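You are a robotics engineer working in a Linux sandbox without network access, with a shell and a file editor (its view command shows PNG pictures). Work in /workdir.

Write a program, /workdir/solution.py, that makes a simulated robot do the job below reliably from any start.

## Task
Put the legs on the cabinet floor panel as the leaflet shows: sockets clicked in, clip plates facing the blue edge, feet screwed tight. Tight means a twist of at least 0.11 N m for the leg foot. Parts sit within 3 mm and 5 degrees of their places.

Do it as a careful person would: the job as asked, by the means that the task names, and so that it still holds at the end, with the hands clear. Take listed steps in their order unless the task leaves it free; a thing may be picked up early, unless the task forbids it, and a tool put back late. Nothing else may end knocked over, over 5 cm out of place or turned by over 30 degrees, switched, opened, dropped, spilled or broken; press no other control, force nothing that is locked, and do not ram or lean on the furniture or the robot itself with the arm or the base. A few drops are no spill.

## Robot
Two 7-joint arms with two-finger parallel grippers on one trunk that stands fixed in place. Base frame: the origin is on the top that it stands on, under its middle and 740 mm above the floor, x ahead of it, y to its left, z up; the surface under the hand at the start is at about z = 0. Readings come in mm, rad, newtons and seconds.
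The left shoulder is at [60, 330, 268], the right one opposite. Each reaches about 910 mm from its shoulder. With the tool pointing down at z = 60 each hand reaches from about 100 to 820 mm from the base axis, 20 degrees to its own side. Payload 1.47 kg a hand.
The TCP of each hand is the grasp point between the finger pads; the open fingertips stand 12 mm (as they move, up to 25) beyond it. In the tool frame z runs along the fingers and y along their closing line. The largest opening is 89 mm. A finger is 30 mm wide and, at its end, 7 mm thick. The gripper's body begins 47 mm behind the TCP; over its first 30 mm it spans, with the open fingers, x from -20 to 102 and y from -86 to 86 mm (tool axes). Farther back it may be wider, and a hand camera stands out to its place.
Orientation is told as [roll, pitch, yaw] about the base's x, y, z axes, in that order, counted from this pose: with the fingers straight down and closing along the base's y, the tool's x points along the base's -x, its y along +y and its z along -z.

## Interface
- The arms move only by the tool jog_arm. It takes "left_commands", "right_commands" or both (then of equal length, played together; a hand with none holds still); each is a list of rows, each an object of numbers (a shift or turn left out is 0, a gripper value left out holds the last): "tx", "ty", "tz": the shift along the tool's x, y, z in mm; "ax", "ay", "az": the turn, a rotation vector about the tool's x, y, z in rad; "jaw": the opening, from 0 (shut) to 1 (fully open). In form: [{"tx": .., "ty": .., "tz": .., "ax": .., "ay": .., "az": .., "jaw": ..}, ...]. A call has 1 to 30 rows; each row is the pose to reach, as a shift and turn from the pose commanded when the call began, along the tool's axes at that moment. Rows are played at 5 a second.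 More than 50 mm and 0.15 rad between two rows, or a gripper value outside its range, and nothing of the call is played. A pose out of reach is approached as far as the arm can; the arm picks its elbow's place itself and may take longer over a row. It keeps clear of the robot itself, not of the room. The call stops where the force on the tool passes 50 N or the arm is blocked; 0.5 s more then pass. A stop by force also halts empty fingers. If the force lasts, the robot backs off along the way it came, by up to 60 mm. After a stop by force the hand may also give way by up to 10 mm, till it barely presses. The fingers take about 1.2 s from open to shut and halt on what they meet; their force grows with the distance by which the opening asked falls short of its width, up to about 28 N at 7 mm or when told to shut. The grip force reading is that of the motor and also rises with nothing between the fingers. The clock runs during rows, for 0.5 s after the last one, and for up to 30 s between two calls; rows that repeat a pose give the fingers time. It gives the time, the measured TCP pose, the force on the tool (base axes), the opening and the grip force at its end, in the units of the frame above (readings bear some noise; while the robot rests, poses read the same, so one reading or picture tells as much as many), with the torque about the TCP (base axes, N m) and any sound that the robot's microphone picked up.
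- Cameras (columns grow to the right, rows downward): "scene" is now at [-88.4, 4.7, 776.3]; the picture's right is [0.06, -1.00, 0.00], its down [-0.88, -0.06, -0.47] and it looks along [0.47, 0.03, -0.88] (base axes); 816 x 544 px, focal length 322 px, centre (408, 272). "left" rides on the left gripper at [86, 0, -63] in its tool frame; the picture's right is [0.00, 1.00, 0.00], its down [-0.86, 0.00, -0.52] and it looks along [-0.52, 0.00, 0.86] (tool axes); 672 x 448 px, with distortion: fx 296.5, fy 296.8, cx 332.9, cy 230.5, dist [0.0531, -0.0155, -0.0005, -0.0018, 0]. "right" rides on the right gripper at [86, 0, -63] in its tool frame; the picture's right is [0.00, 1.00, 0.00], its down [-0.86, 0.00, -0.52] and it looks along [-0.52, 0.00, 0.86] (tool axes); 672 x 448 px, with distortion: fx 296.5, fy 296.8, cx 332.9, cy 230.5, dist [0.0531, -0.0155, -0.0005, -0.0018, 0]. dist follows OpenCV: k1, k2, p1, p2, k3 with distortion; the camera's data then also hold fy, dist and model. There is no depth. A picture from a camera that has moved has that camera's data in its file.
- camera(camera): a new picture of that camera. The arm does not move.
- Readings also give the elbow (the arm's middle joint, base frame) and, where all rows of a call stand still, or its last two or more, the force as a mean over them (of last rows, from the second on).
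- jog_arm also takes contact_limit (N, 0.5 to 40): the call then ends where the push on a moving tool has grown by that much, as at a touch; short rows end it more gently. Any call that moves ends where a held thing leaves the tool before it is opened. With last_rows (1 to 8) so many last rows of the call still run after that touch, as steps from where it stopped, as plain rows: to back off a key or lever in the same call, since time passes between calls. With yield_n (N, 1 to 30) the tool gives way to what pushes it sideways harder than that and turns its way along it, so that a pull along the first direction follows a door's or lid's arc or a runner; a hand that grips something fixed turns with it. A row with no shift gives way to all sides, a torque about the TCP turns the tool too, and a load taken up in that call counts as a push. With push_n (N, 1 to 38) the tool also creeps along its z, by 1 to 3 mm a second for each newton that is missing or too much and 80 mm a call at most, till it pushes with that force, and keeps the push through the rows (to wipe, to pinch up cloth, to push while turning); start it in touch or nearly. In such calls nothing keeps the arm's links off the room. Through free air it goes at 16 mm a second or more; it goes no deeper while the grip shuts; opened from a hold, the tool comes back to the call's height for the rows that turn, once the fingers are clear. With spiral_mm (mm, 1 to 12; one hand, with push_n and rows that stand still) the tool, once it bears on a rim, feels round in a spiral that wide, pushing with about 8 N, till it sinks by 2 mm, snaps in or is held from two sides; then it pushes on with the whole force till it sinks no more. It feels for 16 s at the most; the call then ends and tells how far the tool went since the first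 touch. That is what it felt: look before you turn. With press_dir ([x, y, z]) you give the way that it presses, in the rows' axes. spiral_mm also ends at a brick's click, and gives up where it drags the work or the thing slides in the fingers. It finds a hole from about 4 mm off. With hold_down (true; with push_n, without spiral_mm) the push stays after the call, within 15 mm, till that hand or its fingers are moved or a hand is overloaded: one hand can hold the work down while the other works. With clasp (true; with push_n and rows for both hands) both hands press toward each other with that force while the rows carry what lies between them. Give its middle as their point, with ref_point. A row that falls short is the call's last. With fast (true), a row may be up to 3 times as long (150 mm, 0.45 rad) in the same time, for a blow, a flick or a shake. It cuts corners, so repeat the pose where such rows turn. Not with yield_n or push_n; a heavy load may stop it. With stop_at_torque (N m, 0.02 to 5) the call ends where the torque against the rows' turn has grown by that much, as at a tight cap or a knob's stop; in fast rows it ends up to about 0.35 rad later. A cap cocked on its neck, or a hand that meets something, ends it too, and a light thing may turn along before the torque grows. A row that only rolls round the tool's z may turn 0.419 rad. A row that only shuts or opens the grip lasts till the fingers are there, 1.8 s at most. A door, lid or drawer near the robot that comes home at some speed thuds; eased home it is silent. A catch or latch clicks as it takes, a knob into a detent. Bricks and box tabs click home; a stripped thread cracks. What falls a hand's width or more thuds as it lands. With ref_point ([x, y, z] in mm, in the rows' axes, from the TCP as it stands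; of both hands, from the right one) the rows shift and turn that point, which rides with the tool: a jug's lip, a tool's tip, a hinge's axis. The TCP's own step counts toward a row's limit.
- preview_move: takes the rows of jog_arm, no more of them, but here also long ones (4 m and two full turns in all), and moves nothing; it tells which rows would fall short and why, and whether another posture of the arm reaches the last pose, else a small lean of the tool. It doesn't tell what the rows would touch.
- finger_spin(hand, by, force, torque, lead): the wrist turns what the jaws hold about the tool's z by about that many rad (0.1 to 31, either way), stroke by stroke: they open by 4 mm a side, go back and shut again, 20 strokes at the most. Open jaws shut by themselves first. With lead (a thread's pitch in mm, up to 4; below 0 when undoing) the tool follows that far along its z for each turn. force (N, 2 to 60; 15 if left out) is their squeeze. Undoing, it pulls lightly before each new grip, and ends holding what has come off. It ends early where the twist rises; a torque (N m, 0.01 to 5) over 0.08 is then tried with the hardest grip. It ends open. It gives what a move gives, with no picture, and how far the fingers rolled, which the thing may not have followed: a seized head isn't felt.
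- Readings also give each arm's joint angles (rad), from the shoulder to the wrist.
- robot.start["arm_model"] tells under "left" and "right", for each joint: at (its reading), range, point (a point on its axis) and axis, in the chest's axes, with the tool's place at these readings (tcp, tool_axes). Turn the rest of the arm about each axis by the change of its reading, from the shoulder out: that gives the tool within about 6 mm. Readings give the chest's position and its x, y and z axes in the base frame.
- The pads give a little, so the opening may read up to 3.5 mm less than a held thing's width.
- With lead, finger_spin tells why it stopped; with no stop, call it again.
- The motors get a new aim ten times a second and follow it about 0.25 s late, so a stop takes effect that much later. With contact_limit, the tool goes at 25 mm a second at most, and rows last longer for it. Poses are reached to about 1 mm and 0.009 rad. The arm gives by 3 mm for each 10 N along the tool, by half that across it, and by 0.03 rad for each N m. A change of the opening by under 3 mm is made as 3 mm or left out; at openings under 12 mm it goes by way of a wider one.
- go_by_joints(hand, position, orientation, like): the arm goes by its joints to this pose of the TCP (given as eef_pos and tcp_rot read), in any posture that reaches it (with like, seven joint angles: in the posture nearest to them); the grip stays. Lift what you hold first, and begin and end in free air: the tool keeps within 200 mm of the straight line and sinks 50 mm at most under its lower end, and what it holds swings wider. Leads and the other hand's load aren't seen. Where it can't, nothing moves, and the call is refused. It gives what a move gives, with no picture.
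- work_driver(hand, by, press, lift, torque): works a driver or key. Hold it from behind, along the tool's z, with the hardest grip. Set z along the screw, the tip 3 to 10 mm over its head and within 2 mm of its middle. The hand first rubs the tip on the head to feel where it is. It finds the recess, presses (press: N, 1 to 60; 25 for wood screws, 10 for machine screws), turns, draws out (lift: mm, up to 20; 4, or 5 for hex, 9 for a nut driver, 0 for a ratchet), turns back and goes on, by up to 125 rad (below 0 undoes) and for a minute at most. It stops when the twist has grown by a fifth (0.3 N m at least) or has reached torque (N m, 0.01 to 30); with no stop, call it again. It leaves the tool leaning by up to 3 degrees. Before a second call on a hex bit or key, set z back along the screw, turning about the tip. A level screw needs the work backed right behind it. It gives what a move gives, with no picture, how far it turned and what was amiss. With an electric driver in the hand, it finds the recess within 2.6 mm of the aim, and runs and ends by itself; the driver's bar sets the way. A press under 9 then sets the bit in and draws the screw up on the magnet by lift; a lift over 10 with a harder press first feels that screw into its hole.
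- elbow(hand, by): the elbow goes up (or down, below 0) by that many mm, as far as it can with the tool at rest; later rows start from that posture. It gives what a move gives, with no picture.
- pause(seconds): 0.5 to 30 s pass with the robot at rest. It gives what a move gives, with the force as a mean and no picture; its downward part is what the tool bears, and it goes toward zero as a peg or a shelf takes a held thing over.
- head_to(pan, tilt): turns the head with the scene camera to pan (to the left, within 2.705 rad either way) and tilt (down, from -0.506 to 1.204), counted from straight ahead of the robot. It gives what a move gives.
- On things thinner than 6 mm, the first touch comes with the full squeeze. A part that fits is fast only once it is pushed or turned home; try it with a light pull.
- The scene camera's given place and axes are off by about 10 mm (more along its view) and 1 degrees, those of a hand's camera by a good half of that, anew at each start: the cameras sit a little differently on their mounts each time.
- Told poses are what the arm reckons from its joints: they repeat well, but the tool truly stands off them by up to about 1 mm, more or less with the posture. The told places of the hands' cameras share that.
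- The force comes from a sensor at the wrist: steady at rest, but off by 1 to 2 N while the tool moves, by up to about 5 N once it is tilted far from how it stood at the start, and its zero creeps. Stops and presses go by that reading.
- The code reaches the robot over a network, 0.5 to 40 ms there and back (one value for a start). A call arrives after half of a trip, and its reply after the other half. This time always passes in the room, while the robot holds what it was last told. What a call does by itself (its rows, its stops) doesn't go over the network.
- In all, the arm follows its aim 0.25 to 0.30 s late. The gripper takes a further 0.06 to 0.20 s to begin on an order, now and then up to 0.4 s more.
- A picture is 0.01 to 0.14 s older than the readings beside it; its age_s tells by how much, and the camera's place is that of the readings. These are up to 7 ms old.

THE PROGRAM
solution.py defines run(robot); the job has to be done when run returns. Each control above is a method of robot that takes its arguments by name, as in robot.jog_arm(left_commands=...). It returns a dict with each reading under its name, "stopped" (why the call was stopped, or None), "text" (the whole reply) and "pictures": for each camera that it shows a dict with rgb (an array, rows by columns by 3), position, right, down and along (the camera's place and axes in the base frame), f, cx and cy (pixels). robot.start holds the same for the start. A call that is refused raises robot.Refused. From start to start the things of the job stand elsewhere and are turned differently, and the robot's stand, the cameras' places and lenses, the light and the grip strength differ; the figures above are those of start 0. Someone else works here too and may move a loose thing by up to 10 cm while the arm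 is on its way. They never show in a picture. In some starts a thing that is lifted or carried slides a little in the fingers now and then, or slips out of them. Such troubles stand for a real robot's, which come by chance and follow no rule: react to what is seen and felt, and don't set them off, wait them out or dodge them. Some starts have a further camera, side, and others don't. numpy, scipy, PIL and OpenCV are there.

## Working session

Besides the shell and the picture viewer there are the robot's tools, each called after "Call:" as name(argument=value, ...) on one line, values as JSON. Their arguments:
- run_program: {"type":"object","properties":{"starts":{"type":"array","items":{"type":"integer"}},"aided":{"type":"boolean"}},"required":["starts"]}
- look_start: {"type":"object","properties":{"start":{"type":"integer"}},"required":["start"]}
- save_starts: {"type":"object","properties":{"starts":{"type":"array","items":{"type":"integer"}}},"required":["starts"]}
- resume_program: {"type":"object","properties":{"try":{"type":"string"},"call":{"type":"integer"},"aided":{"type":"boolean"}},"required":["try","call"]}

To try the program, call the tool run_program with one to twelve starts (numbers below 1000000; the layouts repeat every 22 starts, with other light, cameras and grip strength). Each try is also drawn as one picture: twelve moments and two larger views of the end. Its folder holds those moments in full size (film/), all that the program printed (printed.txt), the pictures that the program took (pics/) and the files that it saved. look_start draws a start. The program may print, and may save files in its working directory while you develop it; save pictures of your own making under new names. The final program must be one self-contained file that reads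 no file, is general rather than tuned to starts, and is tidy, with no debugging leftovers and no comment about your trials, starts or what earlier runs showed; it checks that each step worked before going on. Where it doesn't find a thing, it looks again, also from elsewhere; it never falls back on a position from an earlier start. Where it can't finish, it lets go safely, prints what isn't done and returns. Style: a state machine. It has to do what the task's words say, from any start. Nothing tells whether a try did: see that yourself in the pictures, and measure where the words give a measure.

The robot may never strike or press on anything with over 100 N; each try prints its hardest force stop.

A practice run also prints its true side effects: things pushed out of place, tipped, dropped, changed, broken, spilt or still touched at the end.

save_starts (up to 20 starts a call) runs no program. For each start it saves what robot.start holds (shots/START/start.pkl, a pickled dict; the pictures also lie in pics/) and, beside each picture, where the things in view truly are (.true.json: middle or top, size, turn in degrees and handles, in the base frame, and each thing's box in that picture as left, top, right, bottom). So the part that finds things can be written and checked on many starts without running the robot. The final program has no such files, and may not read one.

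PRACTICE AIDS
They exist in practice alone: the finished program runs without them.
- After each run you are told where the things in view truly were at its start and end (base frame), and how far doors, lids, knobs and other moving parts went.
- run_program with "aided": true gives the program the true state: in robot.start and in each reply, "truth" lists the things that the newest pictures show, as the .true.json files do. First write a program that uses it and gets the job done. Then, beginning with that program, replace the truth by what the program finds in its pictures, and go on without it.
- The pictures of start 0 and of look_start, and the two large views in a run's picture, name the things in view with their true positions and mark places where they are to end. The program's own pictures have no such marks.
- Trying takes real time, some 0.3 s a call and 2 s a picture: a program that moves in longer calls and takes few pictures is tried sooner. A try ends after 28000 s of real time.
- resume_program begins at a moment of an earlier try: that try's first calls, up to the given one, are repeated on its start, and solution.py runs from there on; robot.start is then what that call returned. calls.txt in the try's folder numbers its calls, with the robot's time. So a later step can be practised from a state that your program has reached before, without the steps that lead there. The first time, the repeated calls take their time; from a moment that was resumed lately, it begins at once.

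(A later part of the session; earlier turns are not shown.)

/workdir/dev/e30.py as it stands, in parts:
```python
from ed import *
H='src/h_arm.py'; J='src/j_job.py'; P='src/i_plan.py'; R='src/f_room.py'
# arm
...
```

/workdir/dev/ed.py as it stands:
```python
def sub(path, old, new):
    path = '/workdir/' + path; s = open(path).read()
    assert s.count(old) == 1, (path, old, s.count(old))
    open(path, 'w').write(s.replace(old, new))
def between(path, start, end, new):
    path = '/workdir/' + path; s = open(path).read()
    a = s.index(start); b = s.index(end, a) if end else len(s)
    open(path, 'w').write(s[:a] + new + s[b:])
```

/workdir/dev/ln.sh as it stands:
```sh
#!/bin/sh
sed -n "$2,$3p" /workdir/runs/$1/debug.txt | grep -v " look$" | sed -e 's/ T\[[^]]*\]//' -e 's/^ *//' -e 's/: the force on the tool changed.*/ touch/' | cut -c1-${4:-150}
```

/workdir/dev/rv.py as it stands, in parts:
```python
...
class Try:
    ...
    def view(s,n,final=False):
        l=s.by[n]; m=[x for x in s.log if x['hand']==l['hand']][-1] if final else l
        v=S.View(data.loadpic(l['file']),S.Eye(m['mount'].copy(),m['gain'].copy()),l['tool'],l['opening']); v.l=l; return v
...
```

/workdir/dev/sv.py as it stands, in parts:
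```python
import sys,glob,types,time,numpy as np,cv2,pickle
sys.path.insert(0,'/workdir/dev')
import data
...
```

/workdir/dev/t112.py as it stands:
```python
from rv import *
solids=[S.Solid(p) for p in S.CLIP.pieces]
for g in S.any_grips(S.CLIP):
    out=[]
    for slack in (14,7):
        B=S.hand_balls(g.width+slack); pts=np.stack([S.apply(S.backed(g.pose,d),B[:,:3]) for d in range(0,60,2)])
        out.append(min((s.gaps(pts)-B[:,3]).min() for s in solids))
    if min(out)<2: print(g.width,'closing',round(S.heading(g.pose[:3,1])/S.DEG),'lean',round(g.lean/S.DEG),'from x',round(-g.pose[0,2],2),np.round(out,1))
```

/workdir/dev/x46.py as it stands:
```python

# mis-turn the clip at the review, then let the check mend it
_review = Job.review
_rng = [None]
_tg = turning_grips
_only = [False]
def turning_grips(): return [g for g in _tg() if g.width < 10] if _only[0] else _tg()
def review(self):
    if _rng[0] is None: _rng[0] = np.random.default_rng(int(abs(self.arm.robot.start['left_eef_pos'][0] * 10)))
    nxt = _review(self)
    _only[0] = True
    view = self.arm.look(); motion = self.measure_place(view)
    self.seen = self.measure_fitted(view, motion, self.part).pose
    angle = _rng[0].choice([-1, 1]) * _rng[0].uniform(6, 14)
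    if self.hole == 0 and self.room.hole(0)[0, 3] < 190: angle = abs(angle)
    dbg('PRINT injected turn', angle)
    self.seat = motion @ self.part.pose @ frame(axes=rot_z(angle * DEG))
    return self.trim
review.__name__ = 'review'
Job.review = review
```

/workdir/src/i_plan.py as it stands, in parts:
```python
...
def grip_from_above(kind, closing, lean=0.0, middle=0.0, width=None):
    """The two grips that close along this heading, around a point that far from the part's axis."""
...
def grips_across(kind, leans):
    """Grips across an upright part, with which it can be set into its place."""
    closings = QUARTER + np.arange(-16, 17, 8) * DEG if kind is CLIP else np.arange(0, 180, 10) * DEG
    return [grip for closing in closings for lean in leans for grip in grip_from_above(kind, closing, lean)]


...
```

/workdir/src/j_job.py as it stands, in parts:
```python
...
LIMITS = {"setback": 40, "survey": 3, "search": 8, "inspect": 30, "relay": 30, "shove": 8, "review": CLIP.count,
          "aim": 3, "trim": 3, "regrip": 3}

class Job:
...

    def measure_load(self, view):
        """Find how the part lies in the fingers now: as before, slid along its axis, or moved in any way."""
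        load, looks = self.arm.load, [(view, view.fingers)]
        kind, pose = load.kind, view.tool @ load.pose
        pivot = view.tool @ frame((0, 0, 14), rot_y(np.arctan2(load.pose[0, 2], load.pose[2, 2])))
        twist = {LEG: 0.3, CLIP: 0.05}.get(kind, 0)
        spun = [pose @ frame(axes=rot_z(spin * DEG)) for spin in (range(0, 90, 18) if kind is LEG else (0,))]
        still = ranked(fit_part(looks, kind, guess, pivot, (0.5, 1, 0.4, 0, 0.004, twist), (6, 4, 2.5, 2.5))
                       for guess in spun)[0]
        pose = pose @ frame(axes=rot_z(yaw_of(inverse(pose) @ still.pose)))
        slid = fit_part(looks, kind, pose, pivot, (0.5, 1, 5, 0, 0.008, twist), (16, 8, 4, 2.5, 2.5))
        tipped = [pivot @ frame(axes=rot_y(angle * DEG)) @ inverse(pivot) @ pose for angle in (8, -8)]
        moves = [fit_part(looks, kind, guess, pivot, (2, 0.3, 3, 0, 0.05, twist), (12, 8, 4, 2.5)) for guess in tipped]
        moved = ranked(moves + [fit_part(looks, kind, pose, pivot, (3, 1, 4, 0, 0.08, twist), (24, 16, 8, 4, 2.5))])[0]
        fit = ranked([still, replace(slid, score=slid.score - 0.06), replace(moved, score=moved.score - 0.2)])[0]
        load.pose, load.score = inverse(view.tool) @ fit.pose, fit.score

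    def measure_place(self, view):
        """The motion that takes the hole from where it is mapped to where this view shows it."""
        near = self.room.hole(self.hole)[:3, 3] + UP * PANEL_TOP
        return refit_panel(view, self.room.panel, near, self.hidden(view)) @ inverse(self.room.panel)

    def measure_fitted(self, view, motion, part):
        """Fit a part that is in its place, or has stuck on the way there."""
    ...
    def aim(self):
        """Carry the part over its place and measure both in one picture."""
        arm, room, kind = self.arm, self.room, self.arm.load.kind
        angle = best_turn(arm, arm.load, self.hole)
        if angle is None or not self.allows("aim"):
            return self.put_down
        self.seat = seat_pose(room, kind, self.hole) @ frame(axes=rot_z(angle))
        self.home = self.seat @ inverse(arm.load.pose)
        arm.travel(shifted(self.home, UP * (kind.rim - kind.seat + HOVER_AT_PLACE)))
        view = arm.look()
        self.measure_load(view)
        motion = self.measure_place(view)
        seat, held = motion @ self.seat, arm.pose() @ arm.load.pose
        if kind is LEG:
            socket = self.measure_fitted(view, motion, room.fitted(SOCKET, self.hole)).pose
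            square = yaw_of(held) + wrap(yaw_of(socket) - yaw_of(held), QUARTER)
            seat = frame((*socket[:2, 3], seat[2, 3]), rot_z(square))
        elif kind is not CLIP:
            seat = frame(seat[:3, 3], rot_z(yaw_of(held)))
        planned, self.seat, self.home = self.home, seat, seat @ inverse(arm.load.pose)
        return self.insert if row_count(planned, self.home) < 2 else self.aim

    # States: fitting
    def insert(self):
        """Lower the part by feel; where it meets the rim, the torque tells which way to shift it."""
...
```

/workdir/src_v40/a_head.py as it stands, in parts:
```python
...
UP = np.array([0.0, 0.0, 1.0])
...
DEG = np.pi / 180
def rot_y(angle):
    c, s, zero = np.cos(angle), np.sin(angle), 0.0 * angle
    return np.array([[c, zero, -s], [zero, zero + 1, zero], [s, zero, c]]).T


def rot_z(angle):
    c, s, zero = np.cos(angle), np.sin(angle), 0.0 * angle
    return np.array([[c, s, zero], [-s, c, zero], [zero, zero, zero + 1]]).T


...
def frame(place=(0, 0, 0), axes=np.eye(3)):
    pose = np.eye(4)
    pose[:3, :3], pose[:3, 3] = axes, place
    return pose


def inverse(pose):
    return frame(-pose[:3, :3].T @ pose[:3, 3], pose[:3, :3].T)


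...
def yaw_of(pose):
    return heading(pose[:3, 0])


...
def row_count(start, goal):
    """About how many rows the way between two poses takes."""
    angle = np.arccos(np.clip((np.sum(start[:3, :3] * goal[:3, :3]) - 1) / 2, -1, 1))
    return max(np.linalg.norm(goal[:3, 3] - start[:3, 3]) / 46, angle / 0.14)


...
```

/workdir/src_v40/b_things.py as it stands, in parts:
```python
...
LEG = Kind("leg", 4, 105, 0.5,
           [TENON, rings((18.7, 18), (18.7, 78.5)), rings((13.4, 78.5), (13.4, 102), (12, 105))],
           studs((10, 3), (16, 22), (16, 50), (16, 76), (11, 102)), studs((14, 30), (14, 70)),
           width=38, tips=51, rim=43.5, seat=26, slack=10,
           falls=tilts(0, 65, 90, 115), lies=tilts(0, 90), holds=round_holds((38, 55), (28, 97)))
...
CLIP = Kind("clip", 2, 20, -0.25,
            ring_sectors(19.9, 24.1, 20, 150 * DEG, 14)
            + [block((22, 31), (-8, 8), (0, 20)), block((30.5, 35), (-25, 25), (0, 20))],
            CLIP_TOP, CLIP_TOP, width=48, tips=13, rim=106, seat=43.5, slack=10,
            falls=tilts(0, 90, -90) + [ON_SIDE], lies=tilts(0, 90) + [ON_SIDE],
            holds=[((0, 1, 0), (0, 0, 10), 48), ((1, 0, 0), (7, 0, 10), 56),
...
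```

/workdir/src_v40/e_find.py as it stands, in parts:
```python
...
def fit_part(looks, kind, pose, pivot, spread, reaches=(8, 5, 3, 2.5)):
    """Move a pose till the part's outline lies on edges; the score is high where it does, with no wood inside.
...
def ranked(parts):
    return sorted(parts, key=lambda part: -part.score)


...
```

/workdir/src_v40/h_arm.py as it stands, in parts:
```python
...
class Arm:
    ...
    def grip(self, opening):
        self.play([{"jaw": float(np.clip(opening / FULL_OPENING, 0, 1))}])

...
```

View /workdir/view/a.png

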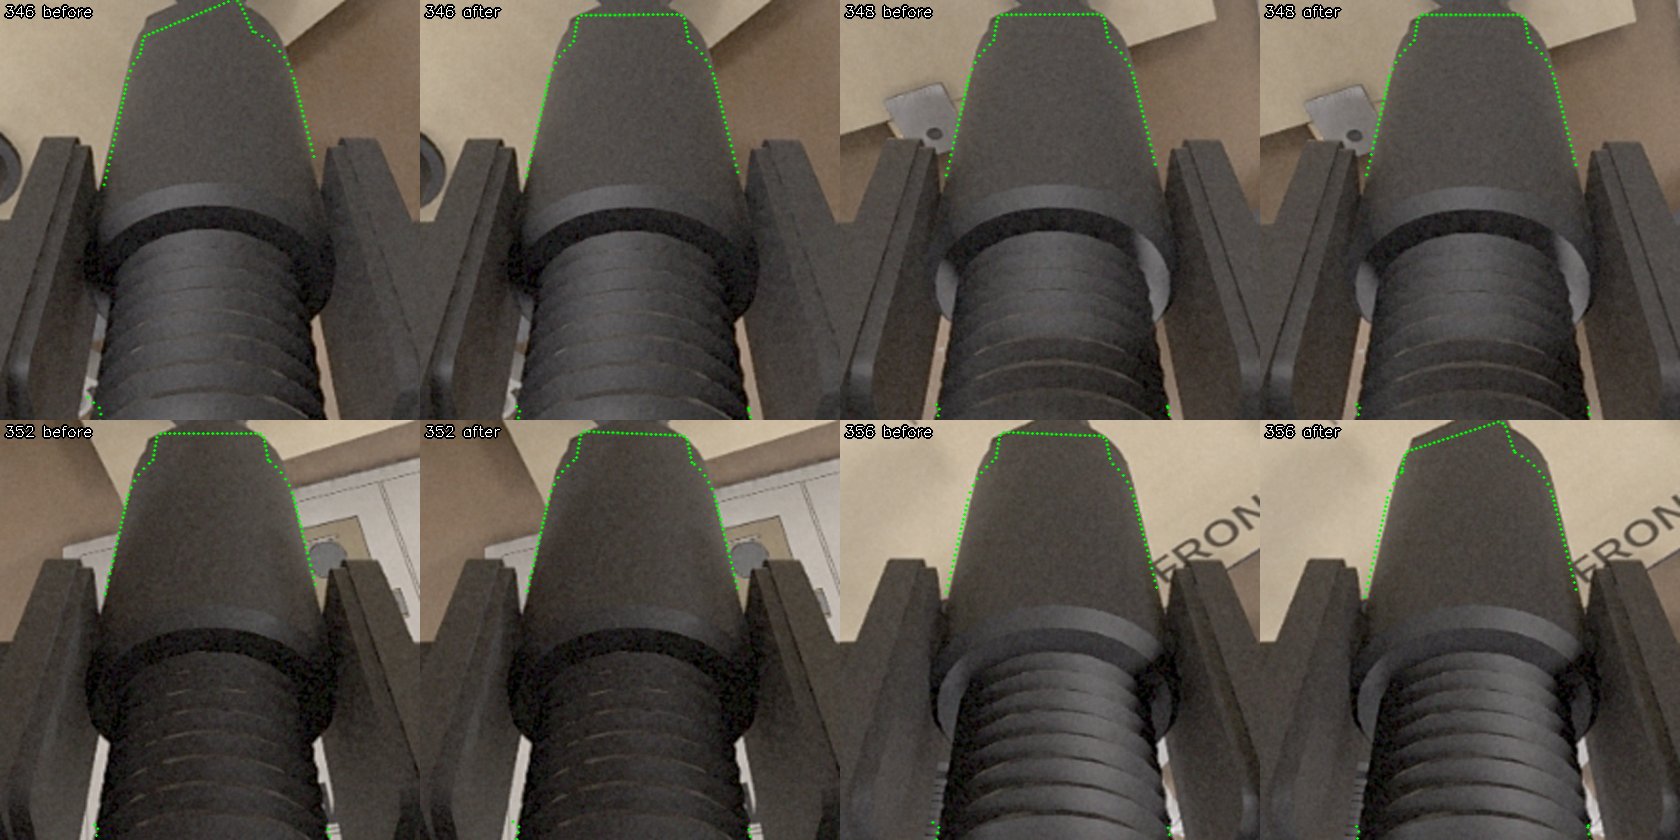

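```bash
cd /workdir; cat > /tmp/e.py <<'E'
import sys; sys.path.insert(0,'/workdir/dev')
from ed import *
between('src/j_job.py','    def measure_load(self, view):','    def measure_place(self, view):','''    def measure_load(self, view):
        """Find how the part lies in the fingers now: as before, slid along its axis, tipped, or moved in any way."""
        load, looks = self.arm.load, [(view, view.fingers)]
        kind, pose = load.kind, view.tool @ load.pose
        pivot = view.tool @ frame((0, 0, 14), rot_y(np.arctan2(load.pose[0, 2], load.pose[2, 2])))
        twist = {LEG: 0.3, CLIP: 0.05}.get(kind, 0)

        def best(guesses, spread, reaches, doubt):
            fit = ranked(fit_part(looks, kind, guess, pivot, (*spread, twist), reaches) for guess in guesses)[0]
            return replace(fit, score=fit.score - doubt)

        spun = [pose @ frame(axes=rot_z(spin * DEG)) for spin in (range(0, 90, 18) if kind is LEG else (0,))]
        still = best(spun, (0.5, 1, 0.4, 0, 0.004), (6, 4, 2.5, 2.5), 0)
        pose = pose @ frame(axes=rot_z(yaw_of(inverse(pose) @ still.pose)))
        slid = [guess @ frame(-UP * depth) for guess in spun for depth in (5, 11)]
        tipped = [pivot @ frame(axes=rot_y(angle * DEG)) @ inverse(pivot) @ pose for angle in (8, -8)]
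        fit = ranked([still, best([pose], (0.5, 1, 5, 0, 0.008), (16, 8, 4, 2.5, 2.5), 0.06),
                      best(slid, (0.5, 1, 3, 0, 0.008), (8, 4, 2.5, 2.5), 0.08),
                      best(tipped, (2, 0.3, 3, 0, 0.05), (12, 8, 4, 2.5), 0.2),
                      best([pose], (3, 1, 4, 0, 0.08), (24, 16, 8, 4, 2.5), 0.2)])[0]
        load.pose, load.score = inverse(view.tool) @ fit.pose, fit.score

''')
sub('src/i_plan.py','''    return [grip for closing in closings for lean in leans for grip in grip_from_above(kind, closing, lean)]
''','''    grips = [grip for closing in closings for lean in leans for grip in grip_from_above(kind, closing, lean)]
    # A finger that comes in askew over a clip's plate would meet the plate's end.
    return [grip for grip in grips if kind is not CLIP or -grip.pose[0, 2] * abs(grip.pose[0, 1]) < 0.1]
''')
E
python3 /tmp/e.py; cd dev; python3 t112.py; (timeout 570 python3 t111.py 0 > a.txt &  timeout 570 python3 t111.py 1 > b.txt; wait); cat a.txt b.txt
```

```text
48 closing -98 lean 40 from x 0.64 [3.6 1.4]
48 closing 82 lean -40 from x 0.64 [3.6 1.4]
48 closing -82 lean 40 from x 0.64 [3.6 1.4]
48 closing 98 lean -40 from x 0.64 [3.6 1.4]
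037_start146 212 pick leg 0.56 0.86 [-0.1   0.37 -4.33] [  0.28   0.16 -31.3 ]
039_start145 371 put_down leg 0.38 0.45 [  0.05   0.37 -13.6 ] [ 0.08 -0.06  2.75]
039_start157 381 pick leg 0.32 0.35 [-1.47  3.19 -4.04] [  4.05   1.51 -26.41]
040_start209 346 aim leg 0.54 0.67 [  0.37   0.04 -11.09] [-0.05 -0.7  23.2 ]
040_start209 348 aim leg 0.48 0.62 [  0.07  -0.06 -10.51] [-0.18 -0.34 61.69]
040_start209 352 aim leg 0.59 0.68 [  0.39   0.02 -10.84] [-0.06 -0.46 28.1 ]
040_start209 356 put_down leg 0.59 0.7 [ 0.33 -0.18 -0.59] [-0.37 -0.47 -1.7 ]
040_start209 495 aim clip 0.38 0.54 [-3.82 -2.    2.78] [-0.56  4.23 -1.97]
040_start212 328 put_down leg 0.73 0.74 [-0.01 -0.   -0.08] [ 0.02  0.03 21.92]
041_start231 393 aim leg 0.68 0.71 [-1.38  1.32 -5.31] [ 0.59  0.69 -0.75]
041_start231 494 aim clip 0.21 0.48 [-8.8  -2.44  1.46] [-1.81  1.34 27.48]
763
037_start147 402 put_down leg 0.73 0.75 [-0.1  -0.1  -0.05] [-0.05  0.05 -6.74]
039_start183 429 pick leg 0.75 0.77 [0.03 0.02 0.01] [-0.04 -0.04 63.42]
039_start189 325 pick leg 0.69 0.72 [ 0.42 -0.56 -0.33] [-1.39 -0.44  5.34]
040_start205 191 aim leg 0.87 0.88 [-0.38  0.05 -0.85] [0.09 0.5  0.65]
040_start207 255 pick leg 0.65 0.68 [1.02 0.95 1.35] [ 3.72 -4.19 -1.45]
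690
```

View /workdir/view/a.png

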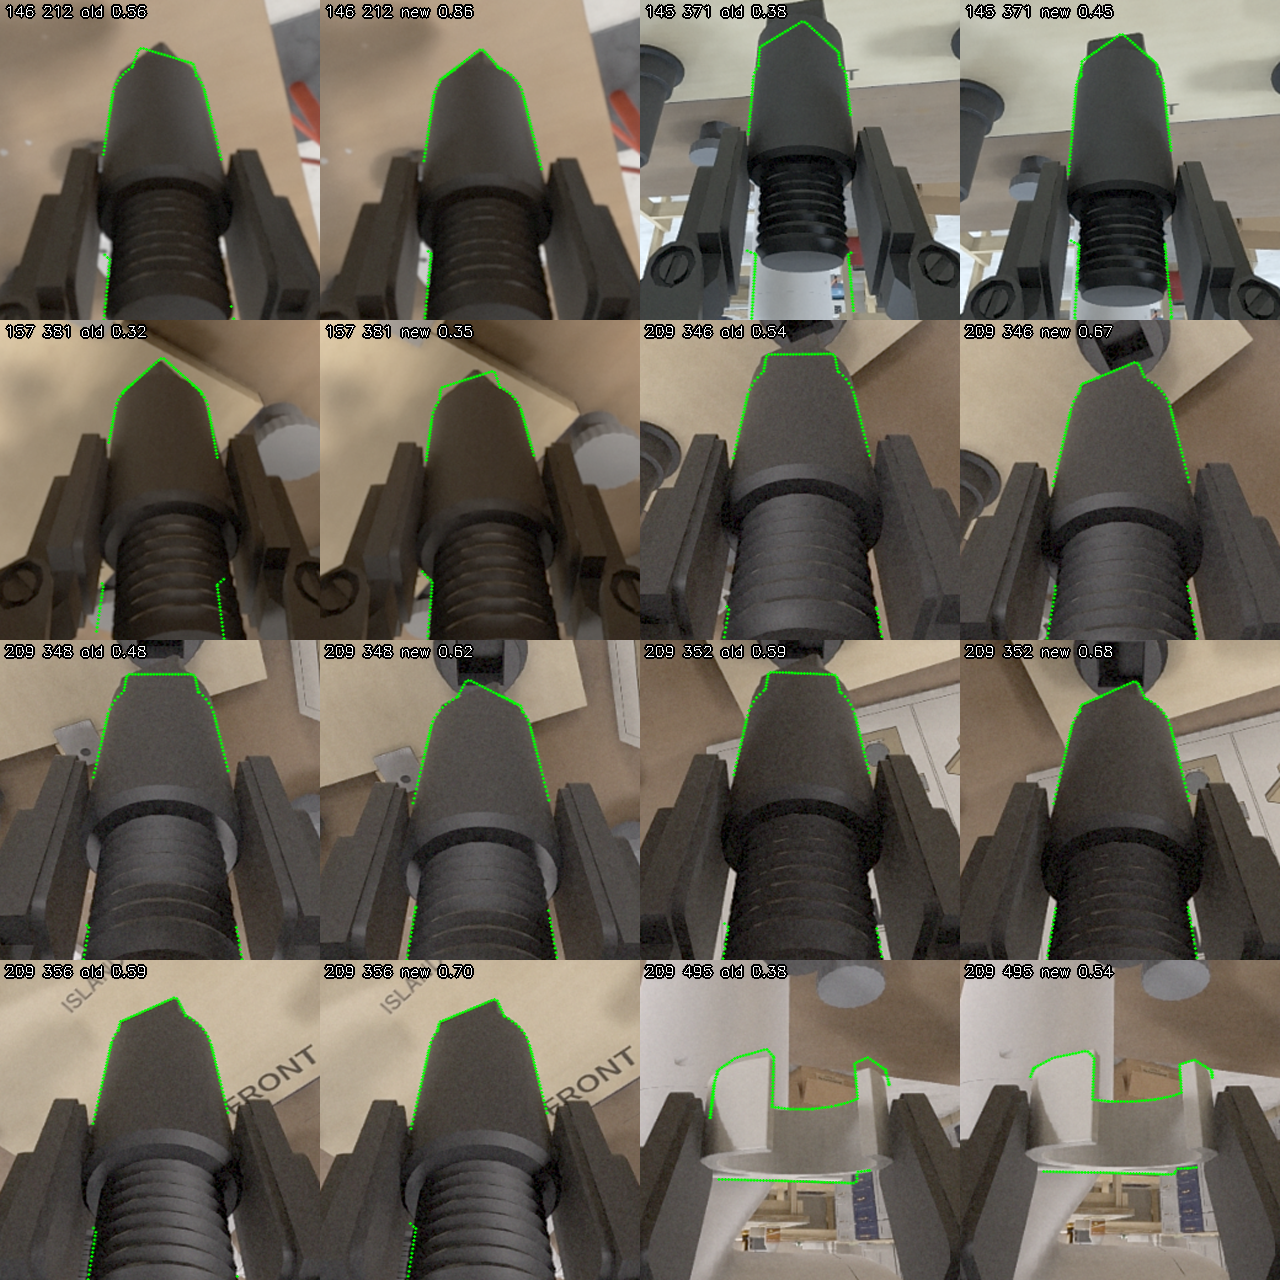

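```bash
cd /workdir; dev/ln.sh 041_start231 520 557 125; grep -n -A22 "^ *212 look" runs/037_start146/debug.txt | cut -c1-140
```

```text
load leg s0.88 in tool [-0.61, -0.41, 75.0] ax[0.3, 0.4] yaw29.6 moved [-0.4, 0.2, 0.1] [-0.1, 0.1, 30.3]
== aim cpu71
391 t627 l jog4  [385.8 524.7 215.3] [0.4 0.1 -139.2] F[0.0 -0.2 -0.6] op37.6  
392 t630 l go_  [344.6 30.5 193.8] [0.5 0.1 -90.8] F[0.5 0.0 -0.6] op37.2  
load leg s0.68 in tool [0.6, -0.28, 75.41] ax[0.2, 0.4] yaw-54.9 moved [1.1, 0.5, -0.4] [-0.0, -0.1, 84.5]
panel [-0.25, -0.01, -0.0] -0.0
fitted socket 3 s0.99 off [-0.2, -0.0, 0.9] [-0.1, -0.1, 90.2]
== insert cpu72
394 t634 l jog3 cont8 [344.7 30.7 122.6] [0.2 0.3 -84.6] F[-0.2 -0.2 -0.4] op37.2  
395 t635 l jog2  [344.9 29.6 122.5] [0.2 0.3 -84.6] F[-0.2 0.0 -0.5] op37.2  
396 t637 l jog24 cont8 [344.8 30.0 120.2] [0.2 0.4 -84.6] F[0.1 0.6 1.1] op37.2 stopped in row 8 (left hand) touch
397 t638 l jog3  [344.9 29.9 120.1] [0.1 0.4 -84.7] F[-1.8 2.8 7.3] op37.2  
398 t639 l jog2  [344.6 29.9 121.6] [0.2 0.3 -84.6] F[0.0 -0.4 -0.1] op37.2  
399 t640 l jog1  [345.5 30.3 124.0] [0.7 0.4 -87.2] F[0.4 0.0 0.0] op37.2  
400 t641 l jog2  [344.4 29.8 123.6] [0.7 0.4 -87.2] F[0.1 0.2 0.1] op37.2  
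401 t643 l jog25 cont8 [344.2 30.3 119.1] [0.7 0.5 -87.2] F[-0.2 0.2 0.5] op37.2 stopped in row 9 (left hand) touch
402 t644 l jog3  [344.3 30.2 119.0] [0.6 0.5 -87.3] F[-2.2 2.3 7.0] op37.2  
403 t645 l jog2  [344.1 30.2 121.9] [0.7 0.4 -87.2] F[0.2 -0.7 -0.1] op37.2  
404 t646 l jog1  [345.0 29.8 122.9] [0.3 0.3 -89.8] F[0.1 -0.4 0.1] op37.2  
405 t648 l jog24 cont8 [344.7 29.7 120.1] [0.3 0.3 -89.8] F[-0.4 0.2 0.6] op37.2 stopped in row 8 (left hand) touch
406 t649 l jog3  [344.8 29.6 120.1] [0.2 0.4 -89.7] F[-2.5 2.1 6.9] op37.2  
407 t650 l jog2  [344.8 29.7 121.6] [0.3 0.3 -89.8] F[-0.1 0.0 -0.5] op37.2  
408 t651 l jog1  [343.9 29.4 123.6] [0.3 0.3 -87.3] F[0.5 -0.2 -0.1] op37.2  
409 t653 l jog25 cont8 [344.6 30.0 119.5] [0.3 0.4 -87.3] F[0.0 0.8 0.8] op37.2 stopped in row 9 (left hand) touch
410 t654 l jog3  [344.6 29.9 119.5] [0.3 0.4 -87.4] F[-0.3 3.1 6.5] op37.2  
411 t655 l jog2  [344.0 28.5 121.8] [0.3 0.3 -87.4] F[-0.3 0.2 -0.2] op37.2  
412 t656 l jog1  [343.3 31.3 123.0] [0.4 -0.2 -89.4] F[-0.2 0.1 0.0] op37.2  
413 t658 l jog24 cont8 [344.0 31.6 118.4] [0.4 -0.2 -89.3] F[0.2 0.2 0.0] op37.2 stopped in row 9 (left hand) touch
414 t660 l jog3  [343.8 31.5 116.7] [0.7 -0.1 -89.3] F[2.0 1.1 1.0] op37.2  
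415 t664 l jog18 cont8 [344.2 31.5 105.0] [0.4 -0.1 -89.2] F[0.9 0.2 1.2] op37.2 stopped in row 17 (left hand) touch
416 t665 l jog3  [344.2 31.4 105.0] [0.4 0.0 -89.2] F[0.6 2.5 6.9] op37.2  
== let_go cpu72
417 t666 l jog2  [344.1 31.4 105.0] [0.5 0.0 -89.2] F[1.8 1.3 2.8] op37.2  
418 t666 l jog1  [343.1 31.2 104.0] [0.5 0.0 -89.7] F[-0.3 0.3 0.7] op47.2  
419 t668 l jog4  [343.2 31.2 193.5] [0.5 0.0 -89.7] F[-0.3 0.1 0.1] op47.2  
== check cpu72
282:   212 look
283-  load leg s0.56 in tool [-0.13, 0.05, 85.36] ax[0.4, -0.2] yaw-71.7 moved [-0.1, 0.1, -10.2] [0.1, 0.0, 41.9]
284-== aim cpu33
285-   213 t351 r jog3  [294.2 -411.2 229.9] [-0.2 0.3 158.8] F[-0.3 0.3 -0.8] T[-0.05 -0.04 0.00] op37.6  
286-   214 t353 r go_  [224.5 -20.1 228.3] [-0.2 0.2 -109.6] F[0.1 0.1 -0.9] T[-0.01 0.01 0.00] op37.6  
287-   215 t355 r jog1 cont8 [224.9 -20.5 204.8] [0.2 0.5 -109.2] F[-0.2 0.2 -0.8] T[-0.04 -0.02 0.01] op37.6  
288-   216 look
289-  load leg s0.78 in tool [-0.27, -0.02, 89.57] ax[0.6, -0.2] yaw-130.9 moved [0.0, 0.1, -4.2] [0.2, -0.0, 59.2]
290-  panel [-0.05, -0.25, 0.0] 0.0
291-  fitted socket 1 s1.00 off [-0.0, -0.0, -0.3] [-0.0, -0.0, 2.7]
292-== insert cpu34
293-   217 t358 r jog5 cont8 [225.7 -20.3 136.8] [-0.4 0.6 -76.3] F[0.0 0.0 -0.7] T[-0.01 -0.00 0.01] op37.6  
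294-   218 t361 r jog24 cont8 [225.7 -20.0 129.8] [-0.4 0.6 -76.3] F[-0.5 0.1 0.9] T[-0.03 -0.02 0.01] op37.6 stopped in row 12 (right hand)
295-   219 t362 r jog3  [225.9 -19.8 129.8] [-0.6 0.5 -76.3] F[-1.5 -2.6 7.7] T[-0.15 0.06 0.05] op37.6  
296-   220 t363 r jog2  [225.6 -20.5 136.2] [-0.4 0.6 -76.4] F[-0.2 0.1 -0.1] T[-0.01 -0.03 -0.01] op37.6  
297-   221 t364 r jog1  [224.6 -20.8 137.3] [-0.4 0.6 -73.4] F[-0.3 0.3 0.1] T[-0.04 -0.04 -0.01] op37.6  
298-   222 t369 r jog24 cont8 [224.8 -20.4 115.9] [-0.1 0.6 -73.4] F[0.8 -0.1 5.1] T[-0.09 -0.12 0.02] op37.6  
299-== let_go cpu34
300-   223 t370 r jog2  [225.1 -20.7 116.0] [-0.2 0.9 -73.4] F[-0.3 1.5 3.0] T[0.05 -0.01 -0.01] op37.6  
301-   224 t372 r jog1  [224.8 -21.1 114.4] [-0.2 0.9 -73.4] F[0.1 0.0 0.5] T[0.00 0.02 0.01] op47.2  
302-   225 t373 r jog4  [224.0 -21.1 204.4] [-0.2 0.9 -73.4] F[-0.2 0.2 0.3] T[-0.01 -0.02 -0.01] op47.2  
303-== check cpu34
304-   226 look
```

```bash
cd /workdir; cat > /tmp/e.py <<'E'
import sys; sys.path.insert(0,'/workdir/dev')
from ed import *
sub('src/j_job.py','for depth in (5, 11)]','for depth in (5, 11, 17)]')
sub('src/j_job.py','''        return self.insert if row_count(planned, self.home) < 2 else self.aim
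''','''        as_planned = row_count(planned, self.home) < 2 and abs(self.home[2, 3] - planned[2, 3]) < 5
        return self.insert if as_planned else self.aim
''')
sub('src/j_job.py','''"aim": 3, "trim": 3''','''"aim": 4, "trim": 3''')
E
python3 /tmp/e.py; awk 'length>120' src/*.py; cd dev; (timeout 570 python3 t17.py 0 1 2 3 4 5 6 7 8 9 10 > a.txt &  timeout 570 python3 t17.py 11 12 13 14 15 16 17 18 19 20 21 > b.txt; wait); cat a.txt b.txt | cut -c1-230; ./mk.sh x46.py
```

```text
0 lS0 lS2 rS1 lS~20w46 lS3 lL0 lL2 lL1 rL~20w38 rL3 rC[lrlr]1 lC[lrlr]0 lF<180>0 rF<180>1 rF~20w53 rF<180>3 lF~20w53 lF<180>2 review rows 404 fl 40 30s 
1 rS1 rS3 rS0 lS2 lL0 lL2 rL1 rL~20w38 rL3 rC[lrlr]1(4/14) rC~20w48 rC[lrlr]0 rF<180>1 lF<180>0 lF<180>2 rF~20w53 rF<180>3 review rows 400 fl 37 28s 
2 lS0 lS2 lS1 rS3 rL1 rL3 lL0 lL2 rC~0w11 rC[lrlr]1 lC~-20w48 lC[lrlr]0 lF<180>0 rF~20w53 rF<180>1 lF~20w53 lF<180>2 rF~20w53 rF<180>3 review rows 404 fl 45 39s 
3 lS0 lS2 lS1 lS3 lL0 lL2 lL1 lL3 lC[lrlr]0 rC[lrlr]1 rF<180>1 rF<180>3 rF~20w53 rF<180>0 lF~20w53 lF<180>2 review rows 390 fl 34 26s 
4 rS1 rS3 rS0 rS2 rL1 rL3 rL0 lL2 lC[lrlr]0 lC[lrlr]1 lF<180>0 lF<180>2 rF~20w53 rF<180>1 rF~20w53 rF<180>3 review rows 388 fl 34 26s 
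5 lS0/30 lS2 lS1 lS3 lL0 lL2 rL1 lL~20w38 lL3 lC[lrlr]1 lC~20w48 rC[l-lr]0/30 lF<180>0 lF<180>2 rF<180>1 rF<180>3 review rows 403 fl 39 34s 
6 rS1 rS3 rS0 lS2 lL0 lL2 lL1 rL3 rC~20w56 rC[lrlr]1 SH lC~-20w48 lC[lrlr]0 lF<180>0 lF<180>2(2/14) lF<180>1 rF<180>3 review rows 387 fl 35 33s 
7 lS0 lS2 lS1 lS~20w46 lS3 lL0 lL2 rL1 rL3 lC[lrlr]0 SH rC~20w48 rC[lrlr]1 rF<180>1(4/14) rF<180>3 lF<180>0 rF~20w53 rF<180>2 review rows 405 fl 37 38s 
8 lS0 lS2 lS1 rS~20w46 rS3 rL1 lL0 lL2 rL~20w38 rL3 lC[lrlr]0 rC~-20w48 rC[lrlr]1 rF<180>1 rF<180>3 lF~20w53 lF<180>0 rF~20w53 rF<180>2 review rows 416 fl 44 44s 
9 lS0 lS2 rS1 rS~20w46 rS3 rL1 rL3 rL0 lL~20w38 lL2 lC[lrlr]0(2/7) lC[lrlr]1 lF<180>0 rF<180>1 lF~20w53 lF<180>2 rF~20w53 rF<180>3 review rows 426 fl 40 47s 
10 lS0 rS1 rS3 lS~20w46 lS2 lL0 lL2 lL1 rL3 lC[lrlr]0 rC~20w56 rC[lrlr]1 rF<180>1 rF<180>3 lF<180>0 lF<180>2 review rows 363 fl 38 24s 
11 lS0/30 lS2 lS1 rS~20w46 rS3 rL1 rL0/30 lL2 lL3 lC[lrlr]1 SH lC~20w48 lC[----]0/30 lF<97>0/30 lF<180>2 lF<180>1 lF~30w53 lF<180>3 review rows 428 fl 37 38s 
12 lS0 lS2 rS1 lS~20w46 lS3 lL0 lL2 rL1 rL~20w38 rL3 rC[lrlr]1 lC[lrlr]0 rF<180>1 lF~20w53 lF<180>0 rF~-30w53 rF<180>3 lF~20w53 lF<180>2 review rows 407 fl 47 43s 
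13 rS0 rS1 rS2 rS3 rL0 rL1 rL~20w38 rL2 lL~20w38 lL3 rC[lrlr]0 lC~30w56 lC[lrlr]1 rF<180>1 rF<180>0 rF<180>2 rF~20w53 rF<180>3 review rows 427 fl 39 41s 
14 rS0 rS1 lS2 lS3 lL0 rL1 rL~20w38 rL3 lL~20w38 lL2 lC[l-lr]0/30(8/7) lC[lrlr]1 lF<180>0 lF<180>2 lF<180>1 rF~20w53 rF<180>3 review rows 426 fl 37 32s 
15 rS1 rS3 rS0 rS2 rL1 lL0 lL2 rL~20w38 rL3 rC~0w11 rC[lrlr]1 lC~20w48 lC[lrlr]0 lF<180>0 lF<180>2 rF<180>1 rF~20w53 rF<180>3 review rows 391 fl 38 30s 
16 lS0/30 lS2 rS1 lS~20w46 lS3 lL0/30 lL2 rL~20w38 rL1 lL~20w38 lL3 rC~0w11 rC[lrlr]1 lC~20w48 rC[l-lr]0/30 lF<180>0 lF<180>2 lF<180>1 rF~20w53 rF<180>3 review rows 450 fl 47 47s 
17 lS0 rS1 rS3 lS~20w46 lS2 lL0 lL2 lL1 rL3 lC[lrlr]0 rC~20w48 rC[lrlr]1 rF<180>1 lF<180>0 rF~20w53 rF<180>3 lF~20w53 lF<180>2 review rows 406 fl 42 44s 
18 lS0/30 lS2 rS~20w46 rS1 lS~20w46 lS3 lL0/30 lL2 lL1 rL~20w38 rL3 rC[lrlr]1 lC[l-l-]0/30 lF<142>0/30 lF<180>2 rF<180>1 rF~20w53 rF<180>3 review rows 439 fl 42 53s 
19 lS0 lS2 lS1 rS~20w46 rS3 rL1 rL3 lL0 lL2 rC~20w56 rC[lrlr]1 lC~30w56 lC[lrlr]0 lF<180>0 lF<180>2 lF<180>1 rF<180>3 review rows 377 fl 38 29s 
20 rS1 rS3 rS~20w46 rS0 lS~20w46 lS2 lL0 lL2 rL1 rL3 rC[lrlr]1 rC~20w48 rC[lrlr]0 rF<180>1 rF<180>3 rF<180>0 lF<180>2 review rows 387 fl 35 31s 
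21 lS0 lS2 rS1 rS3 rL1 rL3 rL0 lL2 lC[lrlr]0 rC~20w48 rC[lrlr]1 rF<180>1 rF<180>3 lF<180>0 lF~30w53 lF<180>2 review rows 383 fl 36 24s 
```

Call:
run_program(starts=[247,253,260,255,243,258])

```text
start 247: the program ran to its end; ended at 1826 s after 1137 calls; force stops 0; side effects: none; picture: runs/042_start247/film.png
truly, at the start (base frame, mm): cabinet leg middle [195.0, 339.0, 52.0], turned 54.0 degrees; cabinet leg middle [478.0, -230.0, 52.0], turned -157.0 degrees; toe kick clip middle [167.0, -157.0, 10.0], turned 79.0 degrees; cabinet leg middle [367.0, 521.0, 52.0], turned 100.0 degrees; cabinet leg middle [482.0, -305.0, 52.0], turned 124.0 degrees; leg socket middle [90.0, 68.0, 18.0], turned -177.0 degrees; leg foot middle [433.0, 438.0, 19.0], turned 43.0 degrees; leg socket middle [284.0, -183.0, 18.0], turned 139.0 degrees; leg foot middle [266.0, -393.0, 19.0], turned 99.0 degrees; leg socket middle [548.0, 434.0, 18.0], turned 153.0 degrees; leg foot middle [276.0, 418.0, 19.0], turned -46.0 degrees; leg socket middle [383.0, -177.0, 18.0], turned 150.0 degrees; leg foot middle [603.0, -178.0, 19.0], turned 133.0 degrees; leaflet middle [574.0, 128.0, 133.0], turned -87.0 degrees
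truly, at the end (base frame, mm): cabinet leg middle [395.0, -20.0, 78.0], turned 59.0 degrees; toe kick clip middle [219.0, -20.0, 53.0], turned -90.0 degrees; cabinet leg middle [395.0, 260.0, 78.0], turned 151.0 degrees; toe kick clip middle [217.0, 260.0, 53.0], turned -91.0 degrees; cabinet leg middle [224.0, 260.0, 78.0], turned -44.0 degrees; cabinet leg middle [225.0, -20.0, 78.0], turned -180.0 degrees; leg socket middle [225.0, -20.0, 26.0], turned -178.0 degrees; leg foot middle [395.0, 260.0, 125.0], turned -88.0 degrees; leg socket middle [225.0, 260.0, 26.0], turned 46.0 degrees; leg foot middle [395.0, -20.0, 125.0], turned -124.0 degrees; leg socket middle [395.0, 260.0, 26.0], turned 63.0 degrees; leg foot middle [224.0, 260.0, 125.0], turned -120.0 degrees; leg socket middle [395.0, -20.0, 26.0], turned -120.0 degrees; leg foot middle [225.0, -20.0, 125.0], turned -123.0 degrees
Not done: clip 1

start 253: the program ran to its end; ended at 1968 s after 1141 calls; force stops 0; side effects: none; picture: runs/042_start253/film.png
truly, at the start (base frame, mm): cabinet leg middle [383.0, 615.0, 52.0], turned 101.0 degrees; toe kick clip middle [165.0, 398.0, 10.0], turned 128.0 degrees; cabinet leg middle [324.0, -237.0, 52.0], turned -45.0 degrees; toe kick clip middle [55.0, -132.0, 10.0], turned 94.0 degrees; cabinet leg middle [182.0, 552.0, 52.0], turned 80.0 degrees; cabinet leg middle [53.0, -204.0, 52.0], turned -85.0 degrees; leg socket middle [292.0, 568.0, 18.0], turned -23.0 degrees; leg foot middle [53.0, 228.0, 19.0], turned -119.0 degrees; leg socket middle [231.0, -320.0, 18.0], turned -106.0 degrees; leg foot middle [144.0, -68.0, 19.0], turned -55.0 degrees; leg socket middle [540.0, 462.0, 18.0], turned -110.0 degrees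; leg foot middle [72.0, 432.0, 19.0], turned 33.0 degrees; leg socket middle [240.0, -168.0, 18.0], turned -82.0 degrees; leg foot middle [411.0, -185.0, 19.0], turned -70.0 degrees; leaflet middle [525.0, 131.0, 133.0], turned -93.0 degrees
truly, at the end (base frame, mm): cabinet leg middle [345.0, 30.0, 78.0], turned 158.0 degrees; toe kick clip middle [168.0, 310.0, 53.0], turned -90.0 degrees; cabinet leg middle [175.0, 30.0, 78.0], turned 98.0 degrees; toe kick clip middle [168.0, 31.0, 53.0], turned -91.0 degrees; cabinet leg middle [345.0, 310.0, 78.0], turned 66.0 degrees; cabinet leg middle [175.0, 310.0, 78.0], turned 166.0 degrees; leg socket middle [345.0, 310.0, 26.0], turned 157.0 degrees; leg foot middle [345.0, 30.0, 125.0], turned 134.0 degrees; leg socket middle [175.0, 310.0, 26.0], turned -102.0 degrees; leg foot middle [175.0, 30.0, 125.0], turned 80.0 degrees; leg socket middle [345.0, 30.0, 26.0], turned -110.0 degrees; leg foot middle [175.0, 310.0, 125.0], turned -59.0 degrees; leg socket middle [175.0, 30.0, 26.0], turned -82.0 degrees; leg foot middle [345.0, 310.0, 125.0], turned -131.0 degrees
Setback: the leg slipped out of the fingers
Setback: the leg slipped out of the fingers
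Setback: the clip did not go in
Setback: the clip did not go in
Setback: the left arm would fall short
All parts are fitted.

start 260: the program ran to its end; ended at 2936 s after 1516 calls; force stops 9, the hardest at 143 N; side effects: none; picture: runs/042_start260/film.png
truly, at the start (base frame, mm): cabinet leg middle [305.0, 485.0, 52.0], turned 33.0 degrees; toe kick clip middle [229.0, 412.0, 10.0], turned 2.0 degrees; cabinet leg middle [166.0, -310.0, 52.0], turned 117.0 degrees; toe kick clip middle [471.0, -240.0, 10.0], turned 35.0 degrees; cabinet leg middle [320.0, 382.0, 52.0], turned 165.0 degrees; cabinet leg middle [29.0, -112.0, 52.0], turned 73.0 degrees; leg socket middle [44.0, 224.0, 18.0], turned -169.0 degrees; leg socket middle [225.0, -145.0, 18.0], turned 78.0 degrees; leg foot middle [319.0, -382.0, 19.0], turned 176.0 degrees; leg socket middle [-15.0, 447.0, 18.0], turned 24.0 degrees; leg foot middle [441.0, 383.0, 19.0], turned 94.0 degrees; leg socket middle [130.0, -177.0, 18.0], turned 52.0 degrees; leg foot middle [-23.0, -228.0, 19.0], turned -156.0 degrees; leaflet middle [507.0, 80.0, 133.0], turned -90.0 degrees
truly, at the end (base frame, mm): cabinet leg middle [175.0, -20.0, 78.0], turned -14.0 degrees; toe kick clip middle [169.0, -20.0, 53.0], turned -91.0 degrees; cabinet leg middle [175.0, 260.0, 78.0], turned 50.0 degrees; toe kick clip middle [168.0, 260.0, 53.0], turned -91.0 degrees; cabinet leg middle [345.0, -20.0, 78.0], turned -144.0 degrees; cabinet leg middle [345.0, 260.0, 78.0], turned 71.0 degrees; leg socket middle [345.0, 260.0, 26.0], turned -109.0 degrees; leg foot middle [175.0, 260.0, 125.0], turned -14.0 degrees; leg socket middle [175.0, -20.0, 26.0], turned 78.0 degrees; leg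 foot middle [345.0, -20.0, 125.0], turned -98.0 degrees; leg socket middle [345.0, -20.0, 26.0], turned 128.0 degrees; leg foot middle [441.0, 383.0, 19.0], turned 94.0 degrees; leg socket middle [175.0, 260.0, 26.0], turned -38.0 degrees; leg foot middle [175.0, -20.0, 125.0], turned 141.0 degrees
truly, parts that move: jack handle turns from 0 (shut) to 40 (open) degrees: -0 at the start, -0 to -0 on the way, -0 at the end
 force on the tool changed by as much as was asked; the commanded pose now lies on the row's line, as far along as the tool got
Setback: go_by_joints was refused: it found no way there; nothing moved
Setback: go_by_joints was refused: it found no way there; nothing moved
Setback: the right arm did not arrive: stopped (right hand): the force on the tool passed its limit at 143 N (the readings are from after the stop); the commanded pose is now the measured one
Setback: the right arm did not arrive: stopped (right hand): the force on the tool passed its limit at 61 N (the readings are from after the stop); the commanded pose is now the measured one
Setback: the right arm did not arrive: it fell short
Setback: the right arm did not arrive: stopped in row 4 (right hand): the force on the tool changed by as much as was asked; the commanded pose now lies on the row's line, as far along as the tool got
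Setback: the right arm did not arrive: stopped in row 4 (right hand): the force on the tool changed by as much as was asked; the commanded pose now lies on the row's line, as far along as the tool got
Setback: the right arm did not arrive: stopped in row 4 (right hand): the force on the tool changed by as much as was asked; the commanded pose now lies on the row's line, as far along as the tool got
Setback: the right arm did not arrive: stopped in row 3 (right hand): the force on the tool changed by as much as was asked; the commanded pose now lies on the row's line, as far along as the tool got
Setback: the right arm did not arrive: it fell short
Setback: the right arm did not arrive: stopped (right hand): the force on the tool passed its limit at 50 N (the readings are from after the stop); the commanded pose is now the measured one
Setback: the right arm did not arrive: stopped (right hand): the force on the tool passed its limit at 72 N (the readings are from after the stop); the commanded pose is now the measured one
Setback: the right arm did not arrive: stopped in row 2 (right hand): the force on the tool changed by as much as was asked; the commanded pose now lies on the row's line, as far along as the tool got
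Setback: go_by_joints was refused: it found no way there; nothing moved
Setback: go_by_joints was refused: it found no way there; nothing moved
Setback: the right arm did not arrive: stopped (right hand): the force on the tool passed its limit at 64 N (the readings are from after the stop); the commanded pose is now the measured one
Not done: foot 3

start 255: the program ran to its end; ended at 1618 s after 902 calls; force stops 0; side effects: none; picture: runs/042_start255/film.png
truly, at the start (base frame, mm): cabinet leg middle [154.0, 169.0, 52.0], turned 47.0 degrees; toe kick clip middle [72.0, 194.0, 10.0], turned 161.0 degrees; cabinet leg middle [739.0, -106.0, 52.0], turned 106.0 degrees; toe kick clip middle [541.0, -460.0, 10.0], turned -64.0 degrees; cabinet leg middle [209.0, 125.0, 52.0], turned -176.0 degrees; cabinet leg middle [697.0, -298.0, 52.0], turned -148.0 degrees; leg socket middle [129.0, 24.0, 18.0], turned -1.0 degrees; leg foot middle [-40.0, -94.0, 19.0], turned 46.0 degrees; leg socket middle [483.0, -321.0, 18.0], turned 149.0 degrees; leg foot middle [450.0, -415.0, 19.0], turned -131.0 degrees; leg socket middle [47.0, 81.0, 18.0], turned -47.0 degrees; leg foot middle [95.0, -194.0, 19.0], turned 150.0 degrees; leg socket middle [635.0, -238.0, 18.0], turned 56.0 degrees; leg foot middle [574.0, -565.0, 19.0], turned -65.0 degrees; leaflet middle [524.0, 56.0, 133.0], turned -42.0 degrees
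truly, at the end (base frame, mm): cabinet leg middle [308.0, 39.0, 78.0], turned 10.0 degrees; toe kick clip middle [381.0, -285.0, 53.0], turned -45.0 degrees; cabinet leg middle [506.0, -159.0, 78.0], turned -48.0 degrees; toe kick clip middle [182.0, -87.0, 53.0], turned -44.0 degrees; cabinet leg middle [187.0, -81.0, 78.0], turned 87.0 degrees; cabinet leg middle [385.0, -280.0, 78.0], turned -77.0 degrees; leg socket middle [506.0, -159.0, 26.0], turned 134.0 degrees; leg foot middle [385.0, -280.0, 125.0], turned -104.0 degrees; leg socket middle [385.0, -279.0, 26.0], turned -77.0 degrees; leg foot middle [187.0, -81.0, 125.0], turned -133.0 degrees; leg socket middle [187.0, -81.0, 26.0], turned -92.0 degrees; leg foot middle [506.0, -159.0, 125.0], turned 179.0 degrees; leg socket middle [308.0, 39.0, 26.0], turned 11.0 degrees; leg foot middle [308.0, 39.0, 125.0], turned -110.0 degrees
All parts are fitted.

start 243: the program ran to its end; ended at 1521 s after 831 calls; force stops 0; side effects: none; picture: runs/042_start243/film.png
truly, at the start (base frame, mm): cabinet leg middle [664.0, 284.0, 52.0], turned 77.0 degrees; toe kick clip middle [346.0, 225.0, 10.0], turned -126.0 degrees; cabinet leg middle [596.0, -390.0, 52.0], turned -171.0 degrees; toe kick clip middle [208.0, -335.0, 10.0], turned 29.0 degrees; cabinet leg middle [434.0, 341.0, 52.0], turned 38.0 degrees; cabinet leg middle [194.0, -201.0, 52.0], turned 124.0 degrees; leg socket middle [416.0, 451.0, 18.0], turned 175.0 degrees; leg foot middle [295.0, 417.0, 19.0], turned 61.0 degrees; leg socket middle [379.0, -520.0, 18.0], turned -82.0 degrees; leg socket middle [173.0, 161.0, 18.0], turned 132.0 degrees; leg foot middle [560.0, 229.0, 19.0], turned 61.0 degrees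; leg socket middle [307.0, -344.0, 18.0], turned 94.0 degrees; leg foot middle [470.0, -405.0, 19.0], turned 23.0 degrees; leaflet middle [621.0, -69.0, 133.0], turned -94.0 degrees
truly, at the end (base frame, mm): cabinet leg middle [275.0, 110.0, 78.0], turned 98.0 degrees; toe kick clip middle [268.0, -169.0, 53.0], turned -90.0 degrees; cabinet leg middle [275.0, -169.0, 78.0], turned -138.0 degrees; toe kick clip middle [267.0, 110.0, 53.0], turned -91.0 degrees; cabinet leg middle [445.0, 110.0, 78.0], turned -97.0 degrees; cabinet leg middle [445.0, -170.0, 78.0], turned 92.0 degrees; leg socket middle [445.0, 110.0, 26.0], turned 85.0 degrees; leg foot middle [445.0, 110.0, 125.0], turned -76.0 degrees; leg socket middle [275.0, 110.0, 26.0], turned -82.0 degrees; leg foot middle [445.0, -170.0, 125.0], turned -25.0 degrees; leg socket middle [275.0, -170.0, 26.0], turned 132.0 degrees; leg foot middle [275.0, 110.0, 125.0], turned 16.0 degrees; leg socket middle [445.0, -170.0, 26.0], turned -176.0 degrees; leg foot middle [275.0, -169.0, 125.0], turned 84.0 degrees
All parts are fitted.

start 258: the program ran to its end; ended at 2013 s after 1181 calls; force stops 0; side effects: none; picture: runs/042_start258/film.png
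truly, at the start (base frame, mm): cabinet leg middle [364.0, 602.0, 52.0], turned 92.0 degrees; toe kick clip middle [107.0, 199.0, 10.0], turned 8.0 degrees; cabinet leg middle [386.0, -118.0, 52.0], turned 149.0 degrees; toe kick clip middle [244.0, -111.0, 10.0], turned -70.0 degrees; cabinet leg middle [202.0, 339.0, 52.0], turned 4.0 degrees; cabinet leg middle [209.0, -406.0, 52.0], turned 96.0 degrees; leg socket middle [185.0, 626.0, 18.0], turned 114.0 degrees; leg foot middle [121.0, 76.0, 19.0], turned 9.0 degrees; leg socket middle [374.0, -409.0, 18.0], turned -33.0 degrees; leg foot middle [99.0, -205.0, 19.0], turned 137.0 degrees; leg foot middle [495.0, 400.0, 19.0], turned -1.0 degrees; leg socket middle [469.0, -222.0, 18.0], turned -23.0 degrees; leg foot middle [312.0, -258.0, 19.0], turned 116.0 degrees; leaflet middle [579.0, 74.0, 133.0], turned -90.0 degrees
truly, at the end (base frame, mm): cabinet leg middle [225.0, 259.0, 78.0], turned -66.0 degrees; toe kick clip middle [218.0, 259.0, 53.0], turned -90.0 degrees; cabinet leg middle [395.0, 260.0, 78.0], turned 105.0 degrees; toe kick clip middle [218.0, -20.0, 53.0], turned -90.0 degrees; cabinet leg middle [395.0, -20.0, 78.0], turned 65.0 degrees; cabinet leg middle [225.0, -20.0, 78.0], turned 146.0 degrees; leg socket middle [225.0, 260.0, 26.0], turned 24.0 degrees; leg foot middle [395.0, 260.0, 125.0], turned -22.0 degrees; leg socket middle [225.0, -20.0, 26.0], turned 57.0 degrees; leg foot middle [395.0, -20.0, 125.0], turned 136.0 degrees; leg socket middle [395.0, 260.0, 26.0], turned -163.0 degrees; leg foot middle [225.0, 259.0, 125.0], turned -61.0 degrees; leg socket middle [395.0, -20.0, 26.0], turned 67.0 degrees; leg foot middle [225.0, -20.0, 125.0], turned -118.0 degrees
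Setback: the socket slipped out of the fingers
Setback: the socket slipped out of the fingers
Setback: the clip slipped out of the fingers
Setback: go_by_joints was refused: it found no way there; nothing moved
All parts are fitted.
```

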